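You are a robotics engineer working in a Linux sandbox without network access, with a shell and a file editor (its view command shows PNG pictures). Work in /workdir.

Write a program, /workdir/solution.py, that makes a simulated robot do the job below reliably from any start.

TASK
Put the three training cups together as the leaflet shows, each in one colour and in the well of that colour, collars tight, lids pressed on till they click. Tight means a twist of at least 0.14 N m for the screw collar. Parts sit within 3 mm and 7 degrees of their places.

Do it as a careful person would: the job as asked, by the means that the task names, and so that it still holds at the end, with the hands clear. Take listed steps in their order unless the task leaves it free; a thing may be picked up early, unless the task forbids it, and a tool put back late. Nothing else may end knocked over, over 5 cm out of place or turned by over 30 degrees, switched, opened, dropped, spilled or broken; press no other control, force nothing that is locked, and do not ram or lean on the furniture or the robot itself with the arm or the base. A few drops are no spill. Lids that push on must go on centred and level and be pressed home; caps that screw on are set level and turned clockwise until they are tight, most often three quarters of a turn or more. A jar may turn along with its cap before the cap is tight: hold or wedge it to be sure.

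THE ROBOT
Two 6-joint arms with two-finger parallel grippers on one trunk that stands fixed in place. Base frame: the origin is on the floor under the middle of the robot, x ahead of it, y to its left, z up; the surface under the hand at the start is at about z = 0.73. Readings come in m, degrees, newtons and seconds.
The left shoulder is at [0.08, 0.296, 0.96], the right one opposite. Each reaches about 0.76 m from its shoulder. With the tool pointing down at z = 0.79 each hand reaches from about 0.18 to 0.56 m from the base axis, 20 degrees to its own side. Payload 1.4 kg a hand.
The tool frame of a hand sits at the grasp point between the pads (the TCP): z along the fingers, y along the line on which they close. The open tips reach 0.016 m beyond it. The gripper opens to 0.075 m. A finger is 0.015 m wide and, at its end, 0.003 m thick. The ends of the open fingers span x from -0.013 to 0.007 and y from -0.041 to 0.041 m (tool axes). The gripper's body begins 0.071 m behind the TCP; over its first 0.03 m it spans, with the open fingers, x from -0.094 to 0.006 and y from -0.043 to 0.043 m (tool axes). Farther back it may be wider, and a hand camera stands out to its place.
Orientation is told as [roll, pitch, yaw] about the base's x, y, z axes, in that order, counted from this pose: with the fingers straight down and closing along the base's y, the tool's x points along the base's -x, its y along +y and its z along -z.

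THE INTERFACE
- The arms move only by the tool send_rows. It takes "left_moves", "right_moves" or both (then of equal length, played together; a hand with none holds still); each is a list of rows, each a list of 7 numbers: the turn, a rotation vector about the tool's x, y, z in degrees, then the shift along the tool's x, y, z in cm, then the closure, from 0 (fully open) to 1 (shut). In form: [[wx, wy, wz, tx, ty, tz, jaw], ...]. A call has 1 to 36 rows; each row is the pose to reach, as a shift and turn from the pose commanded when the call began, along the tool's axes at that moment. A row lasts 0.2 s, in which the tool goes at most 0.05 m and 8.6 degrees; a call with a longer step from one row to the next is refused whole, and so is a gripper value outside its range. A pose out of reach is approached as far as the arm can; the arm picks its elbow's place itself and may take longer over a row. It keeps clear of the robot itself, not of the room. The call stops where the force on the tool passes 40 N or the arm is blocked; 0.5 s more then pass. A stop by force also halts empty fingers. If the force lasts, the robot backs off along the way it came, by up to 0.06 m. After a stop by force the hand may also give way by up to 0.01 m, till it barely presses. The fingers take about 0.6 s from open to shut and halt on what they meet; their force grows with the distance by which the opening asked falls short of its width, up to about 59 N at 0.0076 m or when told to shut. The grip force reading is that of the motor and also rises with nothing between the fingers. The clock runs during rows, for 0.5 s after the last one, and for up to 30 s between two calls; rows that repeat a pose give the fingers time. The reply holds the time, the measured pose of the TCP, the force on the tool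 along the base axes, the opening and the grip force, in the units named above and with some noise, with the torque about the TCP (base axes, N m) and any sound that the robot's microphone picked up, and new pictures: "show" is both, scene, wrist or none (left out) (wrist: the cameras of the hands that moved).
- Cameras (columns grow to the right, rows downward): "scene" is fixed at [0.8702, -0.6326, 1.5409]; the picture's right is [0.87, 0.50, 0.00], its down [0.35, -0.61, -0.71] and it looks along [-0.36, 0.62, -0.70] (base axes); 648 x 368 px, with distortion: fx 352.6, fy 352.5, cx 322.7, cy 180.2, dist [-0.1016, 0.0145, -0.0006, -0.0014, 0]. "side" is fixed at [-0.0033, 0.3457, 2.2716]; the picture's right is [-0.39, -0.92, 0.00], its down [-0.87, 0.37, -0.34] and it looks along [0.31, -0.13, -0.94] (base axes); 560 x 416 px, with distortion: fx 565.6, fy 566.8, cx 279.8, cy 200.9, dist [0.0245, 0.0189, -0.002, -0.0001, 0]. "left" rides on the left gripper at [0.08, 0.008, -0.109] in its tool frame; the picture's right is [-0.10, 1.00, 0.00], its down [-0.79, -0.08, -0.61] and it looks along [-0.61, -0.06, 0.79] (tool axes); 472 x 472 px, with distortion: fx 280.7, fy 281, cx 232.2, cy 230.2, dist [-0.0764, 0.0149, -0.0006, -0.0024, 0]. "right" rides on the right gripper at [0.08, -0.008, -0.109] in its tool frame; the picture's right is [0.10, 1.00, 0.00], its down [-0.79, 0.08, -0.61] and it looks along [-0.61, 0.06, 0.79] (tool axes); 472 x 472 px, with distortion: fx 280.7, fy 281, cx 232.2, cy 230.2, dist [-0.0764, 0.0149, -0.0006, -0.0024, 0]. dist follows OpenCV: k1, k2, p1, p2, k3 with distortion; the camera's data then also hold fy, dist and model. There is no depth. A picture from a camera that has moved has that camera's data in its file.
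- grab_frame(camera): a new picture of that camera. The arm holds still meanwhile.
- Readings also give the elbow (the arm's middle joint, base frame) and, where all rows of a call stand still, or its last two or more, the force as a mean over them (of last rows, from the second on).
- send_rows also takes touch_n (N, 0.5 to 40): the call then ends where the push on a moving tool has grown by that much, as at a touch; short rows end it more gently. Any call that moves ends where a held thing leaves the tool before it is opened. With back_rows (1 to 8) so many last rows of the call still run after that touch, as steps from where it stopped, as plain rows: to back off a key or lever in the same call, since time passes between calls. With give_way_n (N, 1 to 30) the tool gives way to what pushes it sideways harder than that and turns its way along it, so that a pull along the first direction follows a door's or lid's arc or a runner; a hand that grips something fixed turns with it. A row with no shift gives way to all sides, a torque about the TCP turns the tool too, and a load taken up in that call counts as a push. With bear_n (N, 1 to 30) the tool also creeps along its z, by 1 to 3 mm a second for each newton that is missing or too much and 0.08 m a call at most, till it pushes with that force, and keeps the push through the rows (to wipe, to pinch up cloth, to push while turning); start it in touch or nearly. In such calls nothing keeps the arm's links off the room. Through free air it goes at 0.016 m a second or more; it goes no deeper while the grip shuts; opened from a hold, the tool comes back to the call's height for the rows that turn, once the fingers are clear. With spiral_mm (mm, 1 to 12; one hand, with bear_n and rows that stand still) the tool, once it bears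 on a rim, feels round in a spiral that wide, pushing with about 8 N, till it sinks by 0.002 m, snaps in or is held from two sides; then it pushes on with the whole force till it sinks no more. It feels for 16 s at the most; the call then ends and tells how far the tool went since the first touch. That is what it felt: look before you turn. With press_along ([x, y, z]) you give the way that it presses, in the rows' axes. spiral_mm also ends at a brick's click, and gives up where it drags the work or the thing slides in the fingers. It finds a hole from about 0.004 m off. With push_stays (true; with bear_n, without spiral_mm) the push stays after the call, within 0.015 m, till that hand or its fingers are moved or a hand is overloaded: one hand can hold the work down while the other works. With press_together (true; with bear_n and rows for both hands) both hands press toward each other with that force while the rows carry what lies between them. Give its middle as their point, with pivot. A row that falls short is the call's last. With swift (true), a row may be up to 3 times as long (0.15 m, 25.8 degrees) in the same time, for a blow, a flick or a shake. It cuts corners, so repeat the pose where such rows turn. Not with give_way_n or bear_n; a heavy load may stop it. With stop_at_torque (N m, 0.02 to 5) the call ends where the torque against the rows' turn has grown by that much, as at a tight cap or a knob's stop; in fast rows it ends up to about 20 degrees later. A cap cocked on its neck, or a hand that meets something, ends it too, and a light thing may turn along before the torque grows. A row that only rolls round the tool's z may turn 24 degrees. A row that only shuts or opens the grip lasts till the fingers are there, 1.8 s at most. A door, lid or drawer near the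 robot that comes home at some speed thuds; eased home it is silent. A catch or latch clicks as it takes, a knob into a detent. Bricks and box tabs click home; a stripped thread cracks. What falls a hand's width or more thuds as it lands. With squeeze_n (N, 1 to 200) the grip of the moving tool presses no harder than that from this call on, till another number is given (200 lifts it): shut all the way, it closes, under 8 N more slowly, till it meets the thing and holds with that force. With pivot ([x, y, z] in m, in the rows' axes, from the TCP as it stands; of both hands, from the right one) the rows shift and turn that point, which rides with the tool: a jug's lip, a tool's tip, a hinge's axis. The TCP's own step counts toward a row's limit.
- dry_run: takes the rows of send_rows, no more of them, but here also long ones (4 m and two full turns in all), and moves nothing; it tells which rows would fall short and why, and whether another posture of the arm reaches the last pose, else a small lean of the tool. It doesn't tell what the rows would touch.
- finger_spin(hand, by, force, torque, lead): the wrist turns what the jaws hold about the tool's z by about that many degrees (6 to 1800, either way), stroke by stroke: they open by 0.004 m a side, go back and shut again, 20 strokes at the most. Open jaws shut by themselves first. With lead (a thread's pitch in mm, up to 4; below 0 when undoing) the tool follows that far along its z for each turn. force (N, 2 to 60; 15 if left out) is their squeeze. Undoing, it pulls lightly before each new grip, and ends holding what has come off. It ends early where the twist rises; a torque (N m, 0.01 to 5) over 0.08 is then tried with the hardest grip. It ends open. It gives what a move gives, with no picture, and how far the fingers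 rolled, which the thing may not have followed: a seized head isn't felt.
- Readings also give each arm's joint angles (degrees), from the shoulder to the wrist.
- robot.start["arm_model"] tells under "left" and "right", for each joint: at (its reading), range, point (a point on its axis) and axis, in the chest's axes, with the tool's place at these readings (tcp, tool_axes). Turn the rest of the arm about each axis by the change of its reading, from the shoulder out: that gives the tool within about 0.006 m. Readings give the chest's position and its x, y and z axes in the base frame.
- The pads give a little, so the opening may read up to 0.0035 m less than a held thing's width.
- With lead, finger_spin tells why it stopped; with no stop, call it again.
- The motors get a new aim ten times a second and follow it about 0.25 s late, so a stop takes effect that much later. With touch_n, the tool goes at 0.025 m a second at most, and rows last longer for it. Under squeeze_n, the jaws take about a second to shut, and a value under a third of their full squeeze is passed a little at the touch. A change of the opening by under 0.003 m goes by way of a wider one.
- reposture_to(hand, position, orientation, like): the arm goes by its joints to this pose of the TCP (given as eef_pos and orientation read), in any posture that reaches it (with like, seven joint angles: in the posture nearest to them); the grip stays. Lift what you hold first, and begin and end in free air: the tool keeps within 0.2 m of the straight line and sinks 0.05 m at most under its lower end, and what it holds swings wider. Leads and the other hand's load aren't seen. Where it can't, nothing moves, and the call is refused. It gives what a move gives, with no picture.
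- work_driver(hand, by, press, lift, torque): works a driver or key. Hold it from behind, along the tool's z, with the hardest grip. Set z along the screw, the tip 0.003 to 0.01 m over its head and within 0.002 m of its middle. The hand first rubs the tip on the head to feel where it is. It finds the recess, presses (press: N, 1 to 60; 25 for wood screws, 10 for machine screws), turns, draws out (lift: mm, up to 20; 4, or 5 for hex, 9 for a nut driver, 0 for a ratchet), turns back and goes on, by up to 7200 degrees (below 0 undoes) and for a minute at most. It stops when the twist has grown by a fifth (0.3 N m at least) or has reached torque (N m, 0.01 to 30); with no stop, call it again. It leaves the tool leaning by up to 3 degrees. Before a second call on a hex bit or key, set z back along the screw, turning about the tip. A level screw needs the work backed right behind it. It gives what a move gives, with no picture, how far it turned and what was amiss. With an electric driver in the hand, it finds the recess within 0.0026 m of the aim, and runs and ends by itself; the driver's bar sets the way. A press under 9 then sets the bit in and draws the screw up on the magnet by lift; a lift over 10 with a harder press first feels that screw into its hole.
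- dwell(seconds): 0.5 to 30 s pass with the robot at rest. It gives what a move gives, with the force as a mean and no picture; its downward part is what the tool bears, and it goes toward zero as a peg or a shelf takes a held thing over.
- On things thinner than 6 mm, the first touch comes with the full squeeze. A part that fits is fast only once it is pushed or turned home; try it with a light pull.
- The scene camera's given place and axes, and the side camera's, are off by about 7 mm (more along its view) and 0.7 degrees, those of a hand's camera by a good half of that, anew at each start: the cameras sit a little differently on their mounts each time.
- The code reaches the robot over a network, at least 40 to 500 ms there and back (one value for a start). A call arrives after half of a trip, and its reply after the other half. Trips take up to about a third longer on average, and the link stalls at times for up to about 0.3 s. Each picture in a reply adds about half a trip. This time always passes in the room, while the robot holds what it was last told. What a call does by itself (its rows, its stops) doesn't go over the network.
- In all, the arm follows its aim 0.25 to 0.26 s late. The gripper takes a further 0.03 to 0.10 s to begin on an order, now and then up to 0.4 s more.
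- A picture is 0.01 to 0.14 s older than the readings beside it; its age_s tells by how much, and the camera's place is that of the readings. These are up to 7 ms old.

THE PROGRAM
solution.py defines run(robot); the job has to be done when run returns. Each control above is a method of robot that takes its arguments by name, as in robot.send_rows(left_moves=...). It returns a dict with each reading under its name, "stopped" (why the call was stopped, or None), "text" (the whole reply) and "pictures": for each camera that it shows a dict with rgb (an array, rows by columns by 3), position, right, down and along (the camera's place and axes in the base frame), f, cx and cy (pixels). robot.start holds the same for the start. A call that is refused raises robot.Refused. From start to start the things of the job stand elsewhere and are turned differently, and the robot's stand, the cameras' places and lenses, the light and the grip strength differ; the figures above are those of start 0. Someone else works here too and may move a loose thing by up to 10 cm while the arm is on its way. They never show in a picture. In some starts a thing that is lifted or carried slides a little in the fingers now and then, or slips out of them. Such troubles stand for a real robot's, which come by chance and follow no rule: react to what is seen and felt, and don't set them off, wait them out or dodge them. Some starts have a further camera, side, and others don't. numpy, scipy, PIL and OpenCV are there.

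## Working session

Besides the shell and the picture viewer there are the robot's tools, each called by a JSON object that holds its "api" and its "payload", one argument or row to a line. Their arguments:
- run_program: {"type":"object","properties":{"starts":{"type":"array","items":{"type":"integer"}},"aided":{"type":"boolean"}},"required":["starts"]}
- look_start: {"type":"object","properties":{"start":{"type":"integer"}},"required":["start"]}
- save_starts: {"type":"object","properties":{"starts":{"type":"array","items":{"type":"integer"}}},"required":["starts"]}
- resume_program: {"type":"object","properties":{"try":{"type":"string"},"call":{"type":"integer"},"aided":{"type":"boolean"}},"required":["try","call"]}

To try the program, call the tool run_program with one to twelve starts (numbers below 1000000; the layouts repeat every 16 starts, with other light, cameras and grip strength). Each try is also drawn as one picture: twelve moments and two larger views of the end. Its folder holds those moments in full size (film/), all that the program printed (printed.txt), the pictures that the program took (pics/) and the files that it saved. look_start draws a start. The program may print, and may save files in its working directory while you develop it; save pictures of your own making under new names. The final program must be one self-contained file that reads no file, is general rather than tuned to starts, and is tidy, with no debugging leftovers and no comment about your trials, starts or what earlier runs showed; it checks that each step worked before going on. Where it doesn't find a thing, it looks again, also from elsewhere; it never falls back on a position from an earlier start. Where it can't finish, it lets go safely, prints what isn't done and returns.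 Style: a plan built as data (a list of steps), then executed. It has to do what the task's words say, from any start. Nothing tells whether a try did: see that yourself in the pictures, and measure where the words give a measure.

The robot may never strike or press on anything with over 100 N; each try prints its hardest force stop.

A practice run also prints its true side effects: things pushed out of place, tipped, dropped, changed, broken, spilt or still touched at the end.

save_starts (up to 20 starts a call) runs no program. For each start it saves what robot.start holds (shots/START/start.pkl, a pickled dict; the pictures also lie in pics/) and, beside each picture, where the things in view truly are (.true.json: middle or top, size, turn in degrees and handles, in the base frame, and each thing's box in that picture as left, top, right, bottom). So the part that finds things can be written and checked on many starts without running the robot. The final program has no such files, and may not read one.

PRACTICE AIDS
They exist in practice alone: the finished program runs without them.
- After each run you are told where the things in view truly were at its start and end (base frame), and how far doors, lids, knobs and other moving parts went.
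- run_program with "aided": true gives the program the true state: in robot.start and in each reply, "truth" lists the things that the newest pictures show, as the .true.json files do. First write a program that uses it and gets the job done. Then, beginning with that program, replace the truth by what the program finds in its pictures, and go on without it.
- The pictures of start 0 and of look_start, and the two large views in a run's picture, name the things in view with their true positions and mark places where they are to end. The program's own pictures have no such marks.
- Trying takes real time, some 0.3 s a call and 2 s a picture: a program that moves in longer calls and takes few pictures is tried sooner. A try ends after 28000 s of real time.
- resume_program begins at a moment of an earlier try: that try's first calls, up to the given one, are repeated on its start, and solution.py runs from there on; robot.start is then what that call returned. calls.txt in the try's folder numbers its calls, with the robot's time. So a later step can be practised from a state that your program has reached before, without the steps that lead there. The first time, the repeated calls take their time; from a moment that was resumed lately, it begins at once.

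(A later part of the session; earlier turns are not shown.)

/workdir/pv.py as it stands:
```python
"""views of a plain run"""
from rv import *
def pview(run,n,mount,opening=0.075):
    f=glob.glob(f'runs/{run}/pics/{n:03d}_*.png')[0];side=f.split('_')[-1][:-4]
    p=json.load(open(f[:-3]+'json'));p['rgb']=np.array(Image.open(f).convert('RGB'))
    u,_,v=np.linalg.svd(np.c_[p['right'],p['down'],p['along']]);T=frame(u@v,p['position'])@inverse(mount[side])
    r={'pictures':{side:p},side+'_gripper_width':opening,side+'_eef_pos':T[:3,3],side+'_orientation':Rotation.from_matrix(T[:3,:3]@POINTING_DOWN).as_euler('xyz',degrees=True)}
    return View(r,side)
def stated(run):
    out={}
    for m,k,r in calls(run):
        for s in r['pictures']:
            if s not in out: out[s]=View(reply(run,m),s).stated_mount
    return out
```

```bash
cd /workdir; cat src/p6_exec.py
```

```text
# ---------------------------------------------------------------- one arm

MAX_ROWS = 36
DITHER = np.array([0.6, 1.4, -1.2, 1.0, 0.9, 0.8]) * DEG
USUAL_LAG = np.array([0, -0.1, -0.2, -0.2, 0, 0]) * DEG
FULL_SQUEEZE = 200


def paced(path, reach, swing):
    """Rows along a path, each at most `reach` and `swing` long, that start and end gently."""
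    steps = [offset(b, a) for a, b in zip(path, path[1:])]
    marks = np.cumsum([0] + [max(np.linalg.norm(step[:3]) / reach, np.linalg.norm(step[3:]) / swing, 1e-6)
                             for step in steps])
    counts = np.arange(math.ceil(marks[-1]) + 3) + 1
    speeds = np.minimum(np.minimum(counts, counts[::-1]), 3)
    places = np.interp(marks[-1] * np.cumsum(speeds) / speeds.sum(), marks, np.arange(len(path)))
    return [nudge(path[i], (place - i) * steps[i]) for place in places for i in [min(int(place), len(steps) - 1)]]


class Arm:
    """Moves one hand. Poses are true ones; commands are in the terms of the arm's readings."""

    def __init__(self, robot, world, side):
        self.robot, self.world, self.side = robot, world, side
        self.reply = robot.start
        self.command, self.opening = self.reading, FULL_OPENING
        self.lag, self.learning_rate = USUAL_LAG.copy(), 0.25
        self.parked = self.adrift = False

    @property
    def reading(self):
        return tool_reading(self.reply, self.side)

    @property
    def pose(self):
        return self.world.true_pose(self.side, self.reading)

    @property
    def width(self):
        return self.reply[self.side + "_gripper_width"]

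    @property
    def held(self):
        return self.world.held if self.world.held and self.world.hold.side == self.side else None

    def send(self, commands, **options):
        """Run through the commands; gives the reason if a stop ended that early."""
        self.parked = False
        while len(commands):
            rows = []
            for step in inverse(self.command) @ np.array(commands[:MAX_ROWS]):
                rotation = turn_vector(step[:3, :3]) / DEG
                if np.linalg.norm(rotation) > 150:
                    break
                rows.append([*rotation.tolist(), *(100 * step[:3, 3]).tolist(), float(1 - self.opening / FULL_OPENING)])
            self.reply = self.robot.send_rows(**{self.side + "_moves": rows}, **options)
            stop = self.reply["stopped"] or ("out of reach" in self.reply["text"] and "a pose was out of reach")
            self.command, commands = self.reading if stop else commands[len(rows) - 1], commands[len(rows):]
            self.adrift |= bool(stop)
            part = self.held
            if part and (self.width < 1.5 * MM or self.reply[self.side + "_grip_force"] < 4):
                part.pose = self.pose @ self.world.grip
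                self.world.lose(part)
                raise Trouble(f"the {part} slipped out of the fingers")
            if stop:
                return stop
        return None

    def move(self, commands):
        stop = self.send(commands)
        if stop:
            raise Trouble(f"the {self.side} arm did not get through: {stop}")

    def regain(self):
        """After a stop the command is only roughly known: set it anew, in free air."""
        if self.adrift:
            command = within_reach(self.side, self.command)
            angles = Rotation.from_matrix(command[:3, :3] @ POINTING_DOWN).as_euler("xyz", degrees=True)
            with contextlib.suppress(self.robot.Refused):
                self.reply = self.robot.reposture_to(
                    hand=self.side, position=command[:3, 3].tolist(), orientation=angles.tolist(),
                    like=list(self.reply[self.side + "_joint angles"]))
                self.command, self.adrift, self.learning_rate = command, bool(self.reply["stopped"]), 0.8

    def command_for(self, pose):
        reading = within_reach(self.side, self.world.reading_for(self.side, pose))
        return chain(self.side, joints(self.side, reading)[0] + self.lag)[0]

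    def travel(self, pose):
        """Go to the pose through free air."""
        self.regain()
        points = hand_points(round(self.width, 3))
        if self.held:
            points = np.r_[points, carry(self.world.grip, self.held.shape.cloud[::5])]
        path = Planner(self.world).route(self.side, self.command, self.command_for(pose), points)
        self.move([*paced(path, 0.025 if self.held else 0.04, 7.5 * DEG), path[-1]])
        self.regain()

    def glide(self, pose):
        self.move(paced([self.command, self.command_for(pose)], 0.012, 4 * DEG))

    def creep(self, *poses, pace=7 * MM, free=True):
        """Go slowly through the poses, shaking the joints a little so that friction does not hold them back."""
        corners = [self.command, *map(self.command_for, poses)]
        rows = [row for leg in zip(corners, corners[1:]) for row in paced(leg, pace, 2.5 * DEG)]
        path = joints(self.side, np.array(rows))[0]
        sizes = [1] * (len(path) - 2) + list(np.linspace(1, 0, 7))
        self.move([chain(self.side, path[min(i + 1, len(path) - 1)] + (-1) ** i * size * DITHER)[0]
                   for i, size in enumerate(sizes)])
        behind = path[-1] - joints(self.side, self.reading)[0]
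        if free and not self.adrift and np.abs(behind - self.lag).max() < 1.5 * DEG:
            self.lag += self.learning_rate * (behind - self.lag)
            self.learning_rate = max(0.6 * self.learning_rate, 0.25)

    def error(self, pose, point=(0, 0, 0)):
        """The step that is left to the pose, at a point of the tool."""
        return offset(pose @ shift(*point), self.pose @ shift(*point))

    def settle(self, pose, tolerance=1.5 * MM):
        """Come to rest at the pose; its height counts half."""
        for _ in range(5):
            if np.linalg.norm(self.error(pose)[:3] * (1, 1, 0.5)) < tolerance:
                return
            self.creep(pose)
        if np.linalg.norm(self.error(pose)[:3]) > 6 * MM:
            raise Trouble(f"something is in the way of the {self.side} hand")

    def view(self):
        self.send([self.command], show="wrist")
        return View(self.reply, self.side)

    def look(self):
        self.world.observe(self.view())

    def open(self, opening):
        opening = min(opening, FULL_OPENING)
        if self.held:
            self.world.held = None
        if opening != self.opening:
            self.opening = opening
            self.send([self.command] * 2)

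    def make_ready(self, opening):
        """Set the opening of the empty fingers, first lifting them clear of anything that they would sweep."""
        sweep = np.concatenate([finger_points(gap, 6 * MM) for gap in np.linspace(self.width, opening, 8)])
        lifted = np.array([shift(z=height) @ self.pose for height in np.arange(0, 0.09, 0.02)])
        first = np.argmax(np.minimum(Planner(self.world).clearance(lifted, sweep), 0.012))
        if first and opening != self.opening:
            self.travel(lifted[first])
        self.open(opening)

    def close(self, squeeze, width):
        """Grip a thing of the given width."""
        self.opening = 0.0
        self.send([self.command] * 2, squeeze_n=squeeze)
        if not -4.5 * MM < self.width - width < 3 * MM:
            raise Trouble(f"the {self.side} hand did not get the grip it meant to")

    def back_off(self):
        """Draw the fingers back along their own length."""
        self.glide(self.pose @ shift(z=-STANDOFF))

    def rise(self, height):
        self.glide(shift(z=height + 4 * MM) @ self.pose)

    def park(self):
        if not self.parked:
            sign = SIDES[self.side]
            self.travel(frame(hand_axes(sign * 45 * DEG, 10 * DEG), (0.28, sign * 0.52, 0.98)))
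            self.parked = True


# ---------------------------------------------------------------- the job

# A close fit is begun tipped, with the low side hooked on the rim first. Each row of such
# a way holds the height over the rim, the shift toward the low side, and the tilt.
INTO_WELL = ((12, -3, 12), (-1.5, -3, 12), (-2.5, 2.5, 12), (-4.5, 2, 5), (-7, 0, 0))
OVER_NECK = ((12, 3, 12), (-1.5, 3, 12), (-2.5, -2.5, 12), (-4.5, -2, 5), (-7, 0, 0))
INTO_NECK = ((12, -2, 12), (0, -2, 12), (-2, 3, 12), (-4, 5, 6), (-7, 4, 0), (-7, 0, 0))
LEVEL = ((7, 0, 0), (0, 0, 0), (-7, 0, 0))

# For each part: what it sits on, its height over the cup's bottom when set on, how deep it
# then is in or over its base, how far above that it is clear of everything on the cup, its
# way in, and how hard it is held.
Seat = namedtuple("Seat", "base height entry clear way squeeze")
SEATS = {
    "cup": Seat("holder", 0.0, 19.6 * MM, 20 * MM, INTO_WELL, 15),
    "ring": Seat("cup", 80 * MM, 18 * MM, 18 * MM, OVER_NECK, 15),
    "spout": Seat("cup", 91.8 * MM, 6 * MM, 7 * MM, INTO_NECK, 30),
    "collar": Seat("cup", 91 * MM, 7 * MM, 39 * MM, LEVEL, 15),
    "lid": Seat("collar", 109.5 * MM, 2 * MM, 21 * MM, LEVEL, 15),
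}
HOME_HEIGHTS = {"collar": 84.5 * MM, "lid": 103.5 * MM}
COLLAR_GRIP, LID_GRIP = 99.5 * MM, 124 * MM
TRIES_IN_A_ROW, TRIES_IN_ALL = 3, 9
TIGHT_TORQUE = 0.16

SURVEY = {"left": [(0.48, 0.05), (0.64, 0.12), (0.62, 0.36), (0.42, 0.44), (0.36, 0.24)],
          "right": [(0.48, 0.0), (0.66, -0.1), (0.64, -0.33), (0.5, -0.47), (0.38, -0.34), (0.36, -0.12)]}


def clear_height(part):
    """How far a part has to be lifted to be clear of its seat, or of its neighbours on the table."""
    return max(SEATS[part.kind].clear + 0.01, 0.03)


def alike(a, b, distance, angle):
    step = offset(a, b)
    return np.linalg.norm(step[:3]) < distance and np.linalg.norm(step[3:]) < angle


class Job:
    def __init__(self, robot):
        self.robot, self.world = robot, World()
        self.arms = {side: Arm(robot, self.world, side) for side in SIDES}
        self.chosen = {(part.kind, part.colour): part for part in self.world.parts if part.colour != WHITE}
        self.tries = Counter()

    def arm(self, side):
        """The arm, once the other one is out of its way."""
        for other in self.arms.values():
            if other.side != side:
                other.park()
        return self.arms[side]

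    # ------------------------------------------------------------ finding things

    def face(self, side, point, distance=0.3, swing=0.0):
        """Bring the hand's camera to bear on a point; gives the arm, or None if it cannot."""
        pose = Planner(self.world).vantage(side, point, distance, swing)
        if pose is None:
            return None
        arm = self.arm(side)
        arm.travel(pose)
        if not arm.held:
            arm.open(FULL_OPENING)
        return arm

    def look_at(self, point, distance=0.3, swing=0.0):
        for side in sorted(SIDES, key=lambda side: -SIDES[side] * point[1] + 0.08 * self.arms[side].parked):
            arm = self.face(side, point, distance, -SIDES[side] * swing)
            if arm:
                return arm.look()

    def survey(self):
        """Look over the whole table, with the fingers in the pictures telling how each camera sits."""
        for side, places in SURVEY.items():
            arms = (self.face(side, np.array([*place, BOARD_Z]), 0.32) for place in places)
            views = [arm.view() for arm in arms if arm] + [View(self.robot.start, side)]
            self.world.mounts[side] = steady_mount(views)
            for view in views:
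                self.world.observe(view)
        self.search(self.world.holder)
        self.world.surveyed = True
        for part in self.world.missing():
            self.search(part, rounds=1, needed=False)

    def search(self, part, rounds=3, needed=True):
        """Look from more places until the part is found, first where it last was."""
        places = [np.array([*place, BOARD_Z]) for places in SURVEY.values() for place in places]
        if part.last_pose is not None:
            near = np.r_[carry(part.last_pose, part.shape.centre[None])[0, :2], BOARD_Z]
            places = sorted([near, *places], key=lambda place: np.linalg.norm(place - near))
        for distance, swing in ((0.29, 25 * DEG), (0.26, -25 * DEG), (0.22, 0))[:rounds]:
            for place in places:
                if part.pose is None:
                    self.look_at(place, distance, swing)
        if part.pose is None and needed:
            raise Trouble(f"the {part} is nowhere to be seen")

    # ------------------------------------------------------------ seats

    def base(self, kind, colour):
        return self.world.holder if kind == "cup" else self.chosen[SEATS[kind].base, colour]

    def seat(self, kind, colour):
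        """Where the part rests when it is set on; a ring's handles then lie across the holder."""
        world, base = self.world, self.base(kind, colour)
        self.search(base)
        if kind == "cup":
            return world.well(colour)
        height = self.chosen["cup", colour].pose[2, 3] + SEATS[kind].height
        over = base.pose[:3, 3] + base.pose[:3, 2] * (height - base.pose[2, 3])
        holder = world.board if world.holder.pose is None else world.holder.pose
        return shift(*over) @ spin(heading_of(holder) + math.pi / 2)

    def sits(self, part, colour):
        """Whether the part is level and at its seat."""
        gap = part.pose[:3, 3] - self.seat(part.kind, colour)[:3, 3]
        play = 4 * MM if part.kind in ("spout", "lid") else 3 * MM
        return (np.linalg.norm(gap[:2]) < play and -8 * MM * (part.kind in HOME_HEIGHTS) - 2.5 * MM < gap[2] < 2.5 * MM
                and tilt_of(part.pose) < 6 * DEG)

    def skew(self, colour):
        """How far the ring's handles are turned from lying across the holder."""
        return wrapped(heading_of(self.chosen["ring", colour].pose) - heading_of(self.seat("ring", colour)), math.pi)

    def note_fitted(self, part, colour):
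        """A part that sits is level, and as near the middle of its base as its play allows."""
        seat = self.seat(part.kind, colour)
        home = part.kind in HOME_HEIGHTS
        pose = shift(*seat[:2, 3], part.pose[2, 3] if home else seat[2, 3]) @ spin(heading_of(part.pose))
        play = 1.2 * MM if part.kind == "spout" else 0.6 * MM
        doubt = spread(play, MM if home else 0.3 * MM, 0.3 * DEG, 2 * DEG)
        self.world.attach(part, self.base(part.kind, colour), pose, doubt)
        part.fitted = True

    def disturb(self, colour):
        """Work on a cup may shift it in its well, and the holder on the board."""
        world = self.world
        fitted = [part for part in world.loose() if part.fitted or part is world.holder]
        world.jostle(fitted, spread(0.5 * MM, 0, 0, 0.2 * DEG))
        world.jostle([part for (_, tint), part in self.chosen.items() if tint == colour and part in fitted],
                     spread(0.5 * MM, 0, 0.1 * DEG, 0))

    def goals(self, kind, colour):
        """(pose, cost) of the ways to set a part on; a ring may have to be turned in a second go."""
        seat = self.world.well(colour) @ shift(z=SEATS[kind].height) @ spin(math.pi / 2)
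< truncated lines 321-450 >
...f.goals(part.kind, colour), arm.width + LET_GO, clear_height(part))
        if place is None:
            self.put_aside(arm)
        elif rest is None:
            self.set_on(arm, colour, place)
        else:
            self.put_down(arm, place)

    def put_aside(self, arm):
        """Put the held part down anywhere: in one of its usual lies, or else as it lay before."""
        planner, part = Planner(self.world, arm.held), arm.held
        lies = [(tilt, 12, 0 if usual else 6) for tilt, _, _, usual in LIES[part.kind]]
        for spot in planner.free_spots(part.kind):
            places = planner.rests(part, spot) + planner.rests(part, spot, lies, 12)
            place = planner.placing(places, arm.width + LET_GO, LIFT)
            if place is not None:
                return self.put_down(arm, place)
        self.put_down(arm, self.world.hold.taken_from)

    def in_the_way(self, part):
        """A loose neighbour that keeps the hands from the part and can itself be taken, or None."""
        world = self.world
        for other in sorted(world.loose(), key=lambda other: np.linalg.norm(other.middle - part.middle))[1:5]:
            if (other is not world.holder and not other.fitted
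                    and Planner(world, part, other).can_take(part.kind, part.pose)
                    and Planner(world, other).can_take(other.kind, other.pose)):
                return other
        return None

    def drag(self, part):
        """Set the shut fingers on a part that cannot be pinched, and draw it to where it can."""
        side, hand, way = Planner(self.world, part).dragging(part)
        arm, planned = self.arm(side), part.middle
        arm.make_ready(0.0)
        arm.travel(shift(z=0.035) @ hand)
        arm.look()
        if part.pose is None or np.linalg.norm(part.middle - planned) > 0.02:
            return
        hand = shift(*part.middle - planned) @ hand
        arm.creep(shift(z=0.025) @ hand, hand, free=False)
        path = [arm.command_for(shift(*share * way) @ hand) for share in np.linspace(0, 1, 6)]
        arm.move(paced([arm.command, *(pressing(side, pose, DRAG_PRESS) for pose in path)], 4 * MM, 2 * DEG))
        arm.rise(0.04)
        part.pose = shift(*way) @ part.pose
        self.world.lose(part)

    def study(self, part):
        """Look at the part from close by and from both sides; if neither look shows it, search for it."""
        self.search(part)
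        self.world.jostle([part], spread(4 * MM, 2 * MM, 2 * DEG, 5 * DEG))
        shown = False
        for swing in (25 * DEG, -25 * DEG):
            self.search(part)
            self.look_at(part.middle, 0.21, swing)
            shown |= bool(part.seen)
        if not shown:
            self.world.lose(part)
        self.search(part)
        part.studied = True

    def advance(self, part, colour=None):
        """Make one move toward getting the part onto the cup of a colour, or else to a handy place."""
        def plan():
            self.search(self.world.holder)
            goals = self.goals(part.kind, YELLOW if colour is None else colour)
            return Planner(self.world, part).transfer(part, goals, clear_height(part), direct=colour is not None)

        transfer = plan() or self.study(part) or plan()
        planner = Planner(self.world, part)
        blocker = not transfer and not planner.can_take(part.kind, part.pose) and self.in_the_way(part)
        if blocker:
            return self.advance(blocker)
        transfer = transfer or planner.slanted(part)
        if not transfer:
            return self.drag(part)
        side, grasp, rest, _ = transfer
        self.pick(part, side, grasp)
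        if part is self.world.held:
            self.deliver(self.arms[side], colour, rest)

    def shut_in(self, part):
        """Whether the part, as it lies or as it may tip over, is out of the hands' reach beside finished cups."""
        world, poses = self.world, [part.pose]
        gone = [other for other in world.loose() if other.kind in ASSEMBLY[:ASSEMBLY.index(part.kind)]]
        cups = [(kind, self.goals(kind, colour)[0][0]) for kind in ("cup", "ring", "lid") for colour in CUP_COLOURS]
        on_peg = any(np.linalg.norm((peg - part.pose)[:2, 3]) < 0.015 for peg in world.pegs())
        if part.kind == "ring" and tilt_of(part.pose) < 20 * DEG and not on_peg:
            feet = shift(z=part.shape.handle[-1, 1])
            poses += [part.pose @ feet @ frame(turn((0, tilt * DEG, 0))) @ inverse(feet) for tilt in (65, -65)]
        planner = Planner(world, part, *gone, foreseen=cups)
        return not all(planner.can_take(part.kind, pose) for pose in poses)

    def empty_hands(self):
        for arm in self.arms.values():
            if arm.held:
                self.put_aside(arm)

    def choose_spout(self, colour):
        """The spout for a cup: one that is already on it, or else the nearest that is free."""
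        seat = self.seat("spout", colour)[:3, 3]
        free = [part for part in self.world.parts if part.kind == "spout" and not part.fitted]
        self.chosen["spout", colour] = min(free, key=lambda part: np.inf if part.pose is None else
                                           np.linalg.norm(part.middle - seat))

    # ------------------------------------------------------------ the steps

    def make_room(self):
        """Move the parts that would be shut in to handy places while the holder is still empty."""
        for part in self.world.parts:
            for _ in range(3):
                if part.kind in ASSEMBLY[1:] and part.pose is not None and self.shut_in(part):
                    try:
                        self.advance(part)
                    except Trouble:
                        self.recover()

    def fit(self, kind, colour):
        """Get a part to its seat, and before it any part below that has come out of its own."""
        for _ in range(8):
            for lower in ASSEMBLY[:ASSEMBLY.index(kind)]:
                if not self.chosen[lower, colour].fitted:
                    self.fit(lower, colour)
            if kind == "spout":
                self.choose_spout(colour)
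            part = self.chosen[kind, colour]
            self.search(part)
            if part.seen and self.sits(part, colour) and (kind != "ring" or abs(self.skew(colour)) < 22 * DEG):
                return self.note_fitted(part, colour)
            self.advance(part, colour)
        raise Trouble(f"the {part} does not come to sit")

    def reach_round(self, part, colour, height, stroke):
        """Bring the open fingers round a part on its cup; gives the arm and its poses along a clockwise stroke."""
        def seat():
            return shift(*part.pose[:2, 3], self.chosen["cup", colour].pose[2, 3] + height)

        side, pitch, first, last = Planner(self.world, part).stroke(seat(), stroke)

        def hand(share):
            return pinch_pose(seat(), first + share * (last - first), pitch, 9 * MM)

        arm = self.arm(side)
        arm.make_ready(FULL_OPENING)
        arm.travel(hand(0) @ shift(z=-STANDOFF))
        arm.look()
        if not (part.seen and self.sits(part, colour)):
            raise Trouble(f"the {part} no longer sits on its cup")
        arm.creep(hand(0) @ shift(z=-STANDOFF), hand(0))
        return arm, hand, first - last

    def twist(self, arm, hand, start, end, force, **options):
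        """Grip, press down with the force, turn from one share of the stroke to another and let go."""
        shares = np.linspace(start, end, 41)
        arm.settle(hand(start))
        arm.close(FULL_SQUEEZE, PINCHES["collar"][0].width * MM)
        path = [pressing(arm.side, arm.command_for(hand(share)), force) for share in shares]
        arm.move(paced([arm.command, path[0]], 0.015, 7 * DEG))
        stop = arm.send(paced(path, 0.03, 7 * DEG), **options)
        if not stop:
            arm.move(paced([arm.command, arm.command_for(hand(end))], 0.015, 7 * DEG))
        arm.open(FULL_OPENING)
        return stop

    def swing(self, arm, hand, share, colour):
        """Turn the open fingers round the collar to a share of the stroke, and look."""
        arm.regain()
        shares = np.linspace(0, 1, 41)
        now = min(shares, key=lambda share: np.linalg.norm(arm.error(hand(share))[3:]))
        path = [arm.command_for(hand(between)) for between in np.linspace(now, share, 21)]
        arm.move(paced([arm.command, *path], 0.03, 7.5 * DEG))
        arm.creep(hand(share))
        self.disturb(colour)
        self.world.jostle([self.chosen["collar", colour]], spread(0.2 * MM, MM, 0, 0))
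        self.world.find_heading(self.chosen["ring", colour], arm.view())

    def lack(self, part, colour):
        """How far the part is above where it ends when screwed or pressed home."""
        return part.pose[2, 3] - self.chosen["cup", colour].pose[2, 3] - HOME_HEIGHTS[part.kind]

    def screw(self, colour):
        """Turn the collar until it is down and so tight that the cup, pressed into its well, turns along."""
        collar, ring = self.chosen["collar", colour], self.chosen["ring", colour]
        arm, hand, stroke = self.reach_round(collar, colour, COLLAR_GRIP, 120)
        force, felt = LIGHT_PRESS, False
        for count in range(math.ceil(1500 * DEG / stroke)):
            if count * stroke > 470 * DEG:
                force = FIRM_PRESS
            share = min(40 * DEG / stroke, 1) if felt else 1
            before = heading_of(ring.pose)
            stop = self.twist(arm, hand, 0, share, force, stop_at_torque=3 * TIGHT_TORQUE if felt else TIGHT_TORQUE)
            self.swing(arm, hand, 0, colour)
            along = 12 * DEG < (before - heading_of(ring.pose)) % math.pi < share * stroke + 20 * DEG
            resisted = force == FIRM_PRESS and (along or "torque" in str(stop))
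            if felt and resisted and self.lack(collar, colour) < 2 * MM:
                break
            felt = resisted
            if along or stop:
                force = FIRM_PRESS
        else:
            raise Trouble(f"the {collar} does not come tight")
        self.square_up(arm, hand, stroke, colour)

    def square_up(self, arm, hand, stroke, colour):
        """Turn the whole cup by its collar until the handles lie across the holder, and leave it."""
        side_view = max(np.linspace(0, 1, 13), key=lambda share: abs(math.sin(heading_of(hand(share)))))
        for _ in range(6):
            self.swing(arm, hand, side_view, colour)
            if abs(self.skew(colour)) < 3 * DEG:
                break
            share = np.clip(self.skew(colour) / stroke, -1, 1)
            start = np.clip(side_view, max(-share, 0), min(1 - share, 1))
            if start != side_view:
                self.swing(arm, hand, start, colour)
            self.twist(arm, hand, start, start + share, 0)
        arm.back_off()

    def press(self, colour):
        """Press the lid down until it clicks."""
        lid = self.chosen["lid", colour]
        arm, hand, _ = self.reach_round(lid, colour, LID_GRIP, 0)
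        arm.settle(hand(0))
        arm.close(40, PINCHES["lid"][0].width * MM)
        rest, clicked = arm.command, False
        for force in (15, 22, 27, 32):
            if not clicked:
                arm.send(paced([arm.command, pressing(arm.side, rest, force)], 8 * MM, 4 * DEG))
                clicked = "snap" in arm.reply["text"] or "click" in arm.reply["text"]
        arm.move(paced([arm.command, arm.reading], 0.015, 7 * DEG))
        self.let_go(arm)
        self.world.attach(lid, self.base("lid", colour), lid.pose, spread(MM, 5 * MM, 2 * DEG, DEG))
        arm.look()
        if not clicked and self.lack(lid, colour) > 2 * MM:
            raise Trouble(f"the {lid} did not click")

    def check(self, colour):
        """Look the finished cup over, and set its handles straight if they were brushed."""
        ring, collar, lid = (self.chosen[kind, colour] for kind in ("ring", "collar", "lid"))
        self.world.jostle([ring], spread(0, 0, 0, 5 * DEG))
        self.look_at(collar.middle, 0.24, 25 * DEG)
        if abs(self.skew(colour)) > 4 * DEG:
            self.square_up(*self.reach_round(lid, colour, COLLAR_GRIP, 120), colour)
        if abs(self.skew(colour)) > 6 * DEG or not self.sits(lid, colour):
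            raise Trouble(f"the {COLOUR_NAMES[colour]} cup is not as it should be")

    # ------------------------------------------------------------ going through the plan

    def recover(self):
        """Get the hands empty and clear of whatever they were at."""
        for arm in self.arms.values():
                if arm.held:
                    arm.rise(clear_height(arm.held))
                    self.put_aside(arm)
                elif not arm.parked:
                    arm.open(max(arm.opening, arm.width + LET_GO))
                    arm.back_off()

    def attempt(self, step):
        """Do a step, trying anew after a trouble; tells whether it got done."""
        for _ in range(min(TRIES_IN_A_ROW, TRIES_IN_ALL - self.tries[step])):
            self.tries[step] += 1
            try:
                self.empty_hands()
                step.action(self, *step.arguments)
                return True
            except Exception as trouble:
                print(f"{step.text}: {trouble}")
                self.recover()
        return False

    def work_through(self, steps):
        """Do the steps in order, but none on a cup that is held up; gives those that are left."""
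        left = []
        for step in steps:
            held_up = step.colour is not None and step.colour in [other.colour for other in left]
            if held_up or not self.attempt(step):
                left.append(step)
        return left

    def withdraw(self):
        for arm in self.arms.values():
            arm.park()


Step = namedtuple("Step", "text action arguments colour")


def for_each_cup(*stages):
    return [Step(text.format(COLOUR_NAMES[colour]), action, (*arguments, colour), colour)
            for colour in CUP_COLOURS for text, action, *arguments in stages]


PLAN = [
    [Step("look over the table", Job.survey, (), None), Step("make room round the holder", Job.make_room, (), None)],
    for_each_cup(("stand the {} cup in its well", Job.fit, "cup")),
    for_each_cup(("put the ring on the {} cup", Job.fit, "ring")),
    for_each_cup(("put a spout on the {} cup", Job.fit, "spout")),
    for_each_cup(("set the collar on the {} cup", Job.fit, "collar"), ("screw the {} collar tight", Job.screw)),
    for_each_cup(("set the lid on the {} cup", Job.fit, "lid"), ("press the {} lid till it clicks", Job.press)),
    for_each_cup(("check the {} cup", Job.check)),
    [Step("take the hands away", Job.withdraw, (), None)],
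]


def run(robot):
    job, undone = Job(robot), []
    for stage in PLAN:
        undone = job.work_through(undone + stage)
    for step in undone:
        print("Not done:", step.text)
```

```bash
cd /workdir; cat s34.py; cat src/p5_plan.py
```

```text
from pv import *
from s31 import chromas
def st(p): return f'{p} '+('LOST' if p.pose is None else f"{np.round(p.pose[:3,3]*1000,1)} t{tilt_of(p.pose)/DEG:.1f} {p.seen and round(p.seen.quality,2)} m{p.misses}")
# 1: the sunlit ring, lost: detection with and without memory
run='033_start72';ch=chromas(run)
w0,_=world(run,166);P=[p for p in w0.parts if p.kind=='ring' and p.colour==1][0].pose
for mem in (0,1):
  for n in (169,171,173):
    w,h=world(run,n);w.board_chromas={s:list(c) for s,c in ch.items()};r=[p for p in w.parts if p.kind=='ring' and p.colour==1][0];r.last_pose=P if mem else None
    w.observe(View(reply(run,n),h));print(mem,n,st(r))
# 2: the fitted pink cup
M=stated('032_start70');ch=chromas('032_start70')
w,h=world('032_start70',194);w.board_chromas={s:list(c) for s,c in ch.items()}
cup,ring=[p for p in w.parts if p.colour==2 and p.kind in('cup','ring')]
for n,op in ((219,.041),(228,.041),(230,.041),(234,.014),(237,.014),(239,.014),(244,.03),(264,.03),(276,.014),(278,.014)):
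    w.observe(pview('031_start70',n,M,op));print(n,st(cup),'|',st(ring))
# 3: lose the stack and the holder, find again
import copy
for what in ((cup,ring),(w.holder,)):
  for n in (289,291,295,320,324,329):
    w2=copy.deepcopy(w);ps=[w2.parts[p.index] for p in what]
    for p in ps: w2.lose(p)
    g=len(w2.ghosts());Planner(w2)
    w2.observe(pview('031_start70',n,M,.014 if n!=329 else .075));print(n,g,*map(st,ps))

# ---------------------------------------------------------------- planning

FULL_OPENING = 75 * MM
MAX_STRETCH, FULL_STRETCH, MAX_LEAN = 0.509, 0.513, 78 * DEG
BASE_FRONT, BASE_TOP = 0.175, 0.89
STANDOFF, LIFT, LET_GO, ROUTE_ROOM = 0.05, 0.02, 0.012, 0.027
DRAG_PRESS, LIGHT_PRESS, FIRM_PRESS = 2, 11, 28

# Ways to put a part down between two grasps: tilt, number of directions, cost.
RESTS = {
    "cup": ((0, 1, 4), (90, 8, 5)),
    "ring": ((65, 12, 4), (0, 7, 4.5)),
    "spout": ((0, 1, 4), (20, 6, 5.5), (40, 12, 12), (115, 6, 12)),
    "collar": ((0, 1, 4), (20, 6, 5.5), (90, 8, 12)),
    "lid": ((0, 1, 4), (20, 6, 5.5), (90, 8, 12)),
}

# Where a part may be pinched: a point on a cylinder's axis, that axis, the directions round it,
# the cylinder's width, how far beyond the TCP the pads meet it, the spare opening, a cost,
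# and the least angle between the fingers and the axis.
Pinch = namedtuple("Pinch", "centre axis headings width pad spare cost least_pitch", defaults=[0])
PINCHES = {
    "cup": [Pinch((0, 0, 64), UP, [0], 52, 4, 23, 0)],
    "ring": [Pinch((0, 0, 2), UP, range(0, 180, 15), 56, 6, 19, 0),
             Pinch((0, 50.3, -21.5), UP, range(0, 360, 15), 8, 8, 16, 1.5),
             Pinch((0, 47.6, -35.5), (0, 0.25, 0.97), range(0, 360, 15), 8, 8, 16, 1.5),
             Pinch((25, 0, 2), (0, 1, 0), [0, 180], 4, 6, 20, 1.5)],
    "spout": [Pinch((0, 0, 33), UP, [0], 15.5, 9, 26, 0), Pinch((0, 0, 19.5), UP, [0], 25, 11, 18, 6),
              Pinch((0, 0, 7), UP, [0], 41.5, 8, 20, 8, 105)],
    "collar": [Pinch((0, 0, 13), UP, [0], 52.5, 9, 22, 0), Pinch((0, 0, 15.5), UP, [0], 52.5, 9, 14, 0.6)],
    "lid": [Pinch((0, 0, 16), UP, [0], 50, 9, 25, 0), Pinch((0, 0, 21), UP, [0], 50, 9, 16, 0.5)],
}
# Where a fingertip hooks a part to drag it: how far beyond its axis, and how far up it.
HOOK_PLACES = {"cup": (0, 88), "ring": (0, 2), "spout": (12, 29), "collar": (2, 16), "lid": (30, 25)}
Grasp = namedtuple("Grasp", "pose swivel width opening cost blind")
Transfer = namedtuple("Transfer", "side grasp rest cost")


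def finger_points(opening, spacing, margin=0.0):
    """Points on the inner and outer faces of both fingers, in the tool's frame."""
    rows, z = [], 16 * MM + margin
    while z > -0.055:
        back = np.interp(z, FINGER[[6, 5, 4], 2], FINGER[[6, 5, 4], 0]) - margin
        thickness = np.interp(z, FINGER[:3, 2], FINGER[:3, 1])
        step = spacing * (1 if z > -0.01 else 2.5)
        for x in np.linspace(back, 6 * MM + margin, int((6 * MM - back) / step) + 2):
            rows += [(x, sign * (opening / 2 + y), z) for sign in (1, -1) for y in (0, thickness)]
        z -= step
    return np.array(rows)


@functools.cache
def hand_points(opening):
    """Points on the fingers, the gripper's body, its camera and the wrist."""
    finger_root = box_points((-0.097, opening / 2, -0.08), (0.006, opening / 2 + 0.024, -0.06), 0.025)
    return np.concatenate([finger_points(opening, 6 * MM), finger_root, finger_root * (1, -1, 1),
                           box_points((-0.094, -0.045, -0.101), (0.006, 0.045, -0.066), 0.025),
                           box_points((0.069, -0.02, -0.12), (0.091, 0.02, -0.098), 0.02),
                           along(np.array([0.01, 0, -0.11]), np.array([0.07, 0, -0.11]), 0.015),
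                           *(0.035 * circle(8) + (-0.044, 0, z) for z in (-0.13, -0.17, -0.2))])


def pinch_pose(seat, heading, pitch, pad):
    return seat @ frame(hand_axes(heading, pitch)) @ shift(1.5 * MM, 0, -pad)


def at_pads(turns):
    """The turns of the tool, taken about the point where the pads meet a part."""
    return shift(z=8 * MM) @ turns @ shift(z=-8 * MM)


@functools.cache
def symmetries(kind):
    """Turns that leave a part as it was."""
    return np.array([spin(angle * DEG) for angle in range(0, 360, 180 if kind == "ring" else 15)])


@functools.cache
def grasps(kind):
    """All ways to hold a kind of part, as one Grasp of arrays."""
    rows = []
    for pinch in PINCHES[kind]:
        seat = frame(turn((-math.atan2(pinch.axis[1], pinch.axis[2]), 0, 0)), np.array(pinch.centre) * MM)
        width, opening = pinch.width * MM, (pinch.width + pinch.spare) * MM
        nearly_shut = width + (4 if kind == "ring" else 9) * MM
        fingers = np.concatenate([finger_points(gap, 3 * MM, MM) for gap in (nearly_shut, opening)])
        for pitch in range(-175, 181, 5):
            for heading in pinch.headings:
                pose = pinch_pose(seat, heading * DEG, pitch * DEG, pinch.pad * MM)
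                inside_out = pose[0, 2] > -0.2 if pinch.centre[0] else abs(pitch) > 135
                if (kind == "ring" and inside_out or abs(pitch) < pinch.least_pitch
                        or SHAPES[kind].contains(*carry(pose, fingers).T).any()):
                    continue
                hidden_by_fingers = width < 0.01 and abs(inverse(pose)[1, 3]) < 0.03
                rows.append((pose, pinch.axis @ pose[:3, :3], width, opening,
                             pinch.cost + min(((pitch - 20) / 40) ** 2, 2), hidden_by_fingers))
    return Grasp(*map(np.array, zip(*rows)))


def wrist_is_clear(poses, q):
    """Whether the wrist's motors keep off the things on the table and off the robot's own base."""
    x, _, z = np.moveaxis(poses[..., :3, 3] - poses[..., :3, :3] @ POINTING_DOWN @ WRIST_TO_TCP, -1, 0)
    pitch = q[..., 1:4].sum(-1) - math.pi
    ahead = x + WRIST_LINK * np.sin(pitch) * np.cos(q[..., 0]) - BASE_FRONT
    above = z + WRIST_LINK * np.cos(pitch) - BASE_TOP
    off_base = np.hypot(np.maximum(ahead, 0), np.maximum(above, 0)) > 0.06
    return off_base & (z > 0.86) & (z - 0.08 * np.sin(pitch) > 0.85)


def posture_cost(side, poses):
    """How awkward the tool poses are for the arm; infinite out of its range."""
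    q, stretch = joints(side, poses)
    room = np.minimum(q - JOINT_RANGE[:, 0], JOINT_RANGE[:, 1] - q).min(-1)
    lean = np.arccos(np.clip(-poses[..., 2, 2], -1, 1))
    strains = [np.maximum(stretch - 0.47, 0) / 0.035, (q[..., 4] - math.pi / 2) / 1.2, q[..., 5] / 2.2,
               np.maximum(1 - room / (20 * DEG), 0), np.maximum(lean - 50 * DEG, 0) / (15 * DEG)]
    allowed = (stretch < MAX_STRETCH) & (room > 6 * DEG) & (lean < MAX_LEAN) & wrist_is_clear(poses, q)
    return np.where(allowed, np.square(strains).sum(0), np.inf)


class Planner:
    """Collision checks and choices of grasps, places and routes for the world as it stands."""
    FAR = 0.03

    def __init__(self, world, *ignored, foreseen=()):
        self.world = world
        solids = [(part.kind, part.pose) for part in world.loose() if part not in ignored]
        solids += [("peg", pose) for pose in world.pegs()] + world.ghosts() + list(foreseen)
        clouds = [carry(pose, SHAPES[kind].cloud) for kind, pose in solids]
        self.tree = cKDTree(np.concatenate([np.zeros((1, 3)), *clouds]), balanced_tree=False, compact_nodes=False)
        self.boxes = [((-2, -2, 0), (2, 2, TABLE_Z)), ((-0.3, -0.47, 0), (BASE_FRONT, 0.47, BASE_TOP))]
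        if world.board is not None:
            x, y = world.board[:2, 3]
            self.boxes += [((*BOARD_LOW + (x, y), 0), (*BOARD_HIGH + (x, y), BOARD_Z)),
                           ((x + 0.285, y - 0.25, 0), (2, y + 0.7, 0.81)),
                           ((0, y + 0.475, 0), (x + 0.11, 2, 0.80))]

    def gaps(self, points):
        """Distance of each point from the furniture, and from the parts."""
        fixed = np.full(points.shape[:-1], self.FAR)
        for low, high in self.boxes:
            near = points[..., 2] < high[2] + self.FAR
            outside = np.maximum(np.maximum(low - points[near], points[near] - high), 0)
            fixed[near] = np.minimum(fixed[near], np.linalg.norm(outside, axis=-1))
        return fixed, np.minimum(self.tree.query(points, distance_upper_bound=self.FAR)[0], self.FAR)

    def clearance(self, poses, points):
        return np.minimum(*self.gaps(carry(poses, points))).min(-1)

    def posture(self, side, poses):
        return posture_cost(side, self.world.nominal(side, poses))

    def hold_cost(self, side, poses, opening, rise):
        """Cost of having the hand at each pose, coming along its fingers and leaving `rise` upward."""
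        backed, lifted = poses @ shift(z=-STANDOFF), shift(z=rise) @ poses
        cost = self.posture(side, poses) + 0.2 * (self.posture(side, backed) + self.posture(side, lifted))
        points = hand_points(round(opening, 3))
        tips = np.where(points[:, 2] > 0, 6 * MM, 0)
        for stops, stride in ((poses, 23), (poses, 1), (poses @ shift(z=-STANDOFF / 2), 3), (backed, 3)):
            live = np.isfinite(cost)
            fixed, loose = self.gaps(carry(stops[live], points[::stride]))
            room = np.minimum(fixed + tips[::stride], loose + tips[::stride] / 2).min(-1)
            blocked = (np.minimum(fixed, loose).min(-1) < 1.5 * MM) | (room < 5 * MM)
            cost[live] += np.where(blocked, np.inf, (stride == 1) * 4 * np.maximum(1 - room / 0.016, 0) ** 2)
        return cost

    def grasp_costs(self, kind, pose, rise, wanted=True, letting_go=False):
        """Costs of the wanted grasps of a part at the pose, by arm, grasp and symmetry."""
        options = grasps(kind)
        openings = options.width + LET_GO if letting_go else options.opening
        costs = np.full((len(SIDES), len(openings), len(symmetries(kind))), np.inf)
        for opening in np.unique(openings):
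            some = (openings == opening) & wanted
            poses = pose @ symmetries(kind) @ options.pose[some, None]
            for table, side in zip(costs, SIDES):
                table[some] = self.hold_cost(side, poses, opening, rise) + options.cost[some, None] / 2
        return costs

    def free_spots(self, kind):
        """Level places with room for a part, the handiest first."""
        spots, radius = [], min(SHAPES[kind].radius, 0.06)
        for x in np.arange(0.27, 0.6, 0.02):
            for y in np.arange(-0.45, 0.46, 0.03):
                ground = self.world.ground(np.array([x, y, 0]), radius + 5 * MM)
                if ground and self.world.in_work_area(np.array([x, y, 0])):
                    room = min(self.tree.query((x, y, ground + 0.015))[0] - radius, 0.06)
                    if room > 0.02:
                        spots.append((abs(x - 0.36) / 0.15 + abs(y) / 0.5 - room / 0.03, np.array([x, y, ground])))
        chosen = []
        for _, spot in sorted(spots, key=lambda entry: entry[0]):
            if len(chosen) < 4 and all(np.linalg.norm(spot - other) > 0.11 for other in chosen):
                chosen.append(spot)
        return chosen

    def rests(self, part, spot, ways=None, extra=0):
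        """(pose, cost) of the ways to put a part down at a spot; a way that it was put before costs more."""
        return [(resting(part.kind, tilt * DEG, 2 * math.pi * i / count, spot[2], *spot[:2]),
                 cost + extra + 5 * part.rest_tilts.count(tilt))
                for tilt, count, cost in ways or RESTS[part.kind] for i in range(count)]

    def can_take(self, kind, pose):
        return np.isfinite(self.grasp_costs(kind, pose, LIFT).min())

    def transfer(self, part, goals, rise, direct=True):
        """The first move of the cheapest way to one of the (pose, cost) goals, by way of rests if need be."""
        kind = part.kind
        taking = self.grasp_costs(kind, part.pose, LIFT)
        start = taking.min(2)
        usable = np.isfinite(start).any(0)
        if not usable.any():
            return None

        def tables(wanted):
            return [(pose, cost, self.grasp_costs(kind, pose, rise, wanted, True).min(2) + 7 * grasps(kind).blind)
                    for pose, cost in goals]

        def totals(places):
            costs = np.array([start + table + cost for _, cost, table in places])
            costs[:len(goals)] += 0 if direct else np.inf
            return costs

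        places = tables(usable)
        if not direct or totals(places).min() > 6:
            ends, rests = tables(True), []
            useful = usable | np.isfinite([table for _, _, table in ends]).any((0, 1))
            spots = self.free_spots(kind)
            for wanted, spot in [(useful, spot) for spot in spots] + [(True, spot) for spot in spots[:2]]:
                rests += [(pose, cost, self.grasp_costs(kind, pose, LIFT, wanted).min(2))
                          for pose, cost in self.rests(part, spot)]
                for _ in range(3):
                    onward = np.min([table + cost for _, cost, table in places[len(ends):] + ends], 0)
                    places = ends + [(pose, cost + (table + onward).min(), table) for pose, cost, table in rests]
                if totals(places).min() < (13 if wanted is useful else np.inf):
                    break
        costs = totals(places)
        if not np.isfinite(costs.min()):
            return None
        place, arm, key = np.unravel_index(costs.argmin(), costs.shape)
        grasp = Grasp(*(column[key] for column in grasps(kind)))
        grasp = grasp._replace(pose=symmetries(kind)[taking[arm, key].argmin()] @ grasp.pose)
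        return Transfer(list(SIDES)[arm], grasp, places[place][0] if place >= len(goals) else None, costs.min())

    def slanted(self, part, count=50000):
        """For a part in a tight or far place: a pinch that is askew on it, to which it turns as the fingers close."""
        options, turns, chance = grasps(part.kind), symmetries(part.kind), np.random.default_rng(0)
        for slant in (12, 12, 25, 25, *[35] * 8):
            keys = chance.integers(len(options.cost), size=count)
            round_axis, across, askew = chance.uniform(-DEG, DEG, (3, count, 1))
            swivels, twists = options.swivel[keys], np.tile(np.eye(4), (count, 1, 1))
            twists[:, :3, :3] = Rotation.from_rotvec(8 * round_axis * swivels + 3 * across * (0, 1, 0)
                                                     + slant * askew * cross(swivels, (0, 1, 0))).as_matrix()
            poses = turns[chance.integers(len(turns), size=count)] @ options.pose[keys] @ at_pads(twists)
            costs = np.zeros((len(SIDES), count))
            for opening in np.unique(options.opening):
                some = options.opening[keys] == opening
                costs[:, some] = [self.hold_cost(side, part.pose @ poses[some], opening, LIFT) for side in SIDES]
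            costs += slant * np.abs(askew.T) / (15 * DEG)
            for i in np.argsort(costs.min(0))[:np.isfinite(costs).any(0).sum()]:
                grasp = Grasp(*(column[keys[i]] for column in options))
                grasp = grasp._replace(pose=poses[i], swivel=swivels[i] @ twists[i, :3, :3])
                if not part.shape.contains(*carry(poses[i], finger_points(grasp.opening, 3 * MM, MM)).T).any():
                    return Transfer(list(SIDES)[costs[:, i].argmin()], grasp, None, costs[:, i].min())
        return None

    def dragging(self, part):
        """For a part too far off to be pinched: an arm, its shut fingers' pose on the part, and the way to drag it."""
        side = min(SIDES, key=lambda side: np.linalg.norm(part.middle - shoulder(side)))
        bearing = math.atan2(*(part.middle - shoulder(side))[1::-1])
        beyond, height = np.array(HOOK_PLACES[part.kind]) * MM
        body = carry(part.pose, part.shape.cloud)
        body, options = body[body[:, 2] > body[:, 2].min() + 5 * MM], []
        for swing in np.arange(-45, 46, 15) * DEG:
            outward = spin(bearing + swing)[:3, 0]
            tip = part.pose[:3, 3] + height * part.pose[:3, 2] + beyond * outward
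            poses = np.array([frame(hand_axes(bearing + swing / 2, pitch * DEG), tip) @ spin(roll * DEG)
                              for pitch in range(30, 76, 5) for roll in (-90, 0, 90)]) @ shift(z=-0.016)
            ways = np.array([shift(*-length * outward) for length in np.arange(5, 56, 5) * MM])
            free = np.cumprod(self.clearance(ways, body) > 2 * MM).sum()
            if free > 2:
                way = ways[free - 1]
                costs = sum(self.hold_cost(side, ends, 0, 0.03) for ends in (poses, shift(z=-0.01) @ way @ poses))
                options.append((costs.min() - free * math.cos(swing), poses[costs.argmin()], way[:3, 3]))
        cost, *best = min(options, key=lambda option: option[0], default=[np.inf])
        if not np.isfinite(cost):
            raise Trouble(f"there is no way to take the {part} from where it lies")
        return side, *best

    def placing(self, places, opening, rise):
        """Of the (pose, cost) places for the held part, the handiest one as it now sits in the fingers."""
        world = self.world
        poses = np.array([pose @ symmetries(world.held.kind) for pose, _ in places])
        costs = self.hold_cost(world.hold.side, poses @ inverse(world.grip), opening, rise)
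        costs += np.array([cost for _, cost in places])[:, None]
        return poses[np.unravel_index(costs.argmin(), costs.shape)] if np.isfinite(costs.min()) else None

    def stroke(self, seat, length):
        """Arm, pitch, first and last heading of the best clockwise stroke of at most `length` round an upright part."""
        headings, options = np.arange(150, -151, -10) * DEG, []
        for side in SIDES:
            for pitch in np.arange(5, 46, 5) * DEG:
                poses = np.array([pinch_pose(seat, heading, pitch, 9 * MM) for heading in headings])
                costs = self.hold_cost(side, poses, FULL_OPENING, 0)
                costs += 0.5 * self.posture(side, np.array([pressing(side, pose, FIRM_PRESS) for pose in poses]))
                for steps in range(min(length, 50) // 10, length // 10 + 1):
                    worst = np.lib.stride_tricks.sliding_window_view(costs, steps + 1).max(1)
                    first = worst.argmin()
                    options.append((worst[first] - 0.3 * steps + ((pitch - 15 * DEG) / (20 * DEG)) ** 2,
                                    side, pitch, headings[first], headings[first + steps]))
        cost, *best = min(options)
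        if not np.isfinite(cost):
            raise Trouble("neither hand can work on this cup")
        return best

    def vantage(self, side, point, distance, swing):
        """A tool pose that shows the point in the clear part of the hand's picture, or None."""
        bearing = math.atan2(*(point - shoulder(side))[1::-1]) + swing
        for away in distance + np.arange(0, 0.1, 0.03):
            for pitch in np.arange(10, 56, 5) * DEG:
                pose = frame(hand_axes(bearing, pitch), point) @ shift(0.31 * away - 0.08, 0, 0.109 - 0.95 * away)
                if self.posture(side, pose) < 1.5 and self.clearance(pose, hand_points(FULL_OPENING)) > 0.025:
                    return pose
        return None

    def route(self, side, start, goal, points):
        """Closely spaced commands from one to another, as low as keeps the tool's `points` clear."""
        def clearance(commands):
            return self.clearance(np.array([self.world.true_pose(side, pose) for pose in commands]), points)

        ends, best = np.minimum(clearance([start, goal]) - 2 * MM, ROUTE_ROOM), None
        for level in [0, *np.arange(max(start[2, 3], goal[2, 3]) + 0.01, 1.1, 0.025)]:
            up, down = raised(side, start, level), raised(side, goal, level)
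            path = np.array([start, *straight(start, up), *joint_path(side, up, down), *straight(down, goal)])
            path[1:-1] = [within_reach(side, pose) for pose in path[1:-1]]
            need = np.min([end + 0.15 * np.linalg.norm(path[:, :3, 3] - pose[:3, 3], axis=1)
                           for end, pose in zip(ends, (start, goal))], 0)
            spare = (clearance(path) - np.minimum(need, ROUTE_ROOM)).min()
            if best is None or spare > best[0] + MM:
                best = spare, path
            if spare >= 0:
                break
        return best[1]


def straight(start, goal):
    step = offset(goal, start)
    count = math.ceil(max(np.linalg.norm(step[:3]) / 0.012, np.linalg.norm(step[3:]) / (3 * DEG), 1))
    return [nudge(start, step * (i + 1) / count) for i in range(count)]


def joint_path(side, start, goal):
    first, last = joints(side, start)[0], joints(side, goal)[0]
    count = math.ceil(max(np.linalg.norm(last - first) / (2.5 * DEG), 1))
    return [chain(side, first + (last - first) * (i + 1) / count)[0] for i in range(count)]


def pressing(side, pose, force):
    """The command that makes the soft joints press down with the force while the tool stays at the pose."""
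    return chain(side, joints(side, pose)[0] - force * jacobian(side, pose)[0][2] / JOINT_STIFFNESS)[0]


def within_reach(side, pose):
    """The pose drawn in toward the shoulder and turned as far as the arm's length and joints ask."""
    inward = unit((shoulder(side) - pose[:3, 3]) * (1, 1, 0))
    for _ in range(200):
        q, stretch = joints(side, pose)
        if stretch < FULL_STRETCH:
            break
        pose = shift(*MM * inward) @ pose
    allowed = np.clip(q, JOINT_RANGE[:, 0] + 3 * DEG, JOINT_RANGE[:, 1] - 3 * DEG)
    return pose if (allowed == q).all() else chain(side, allowed)[0]


def raised(side, pose, level):
    return within_reach(side, shift(z=max(level - pose[2, 3], 0)) @ pose)
```

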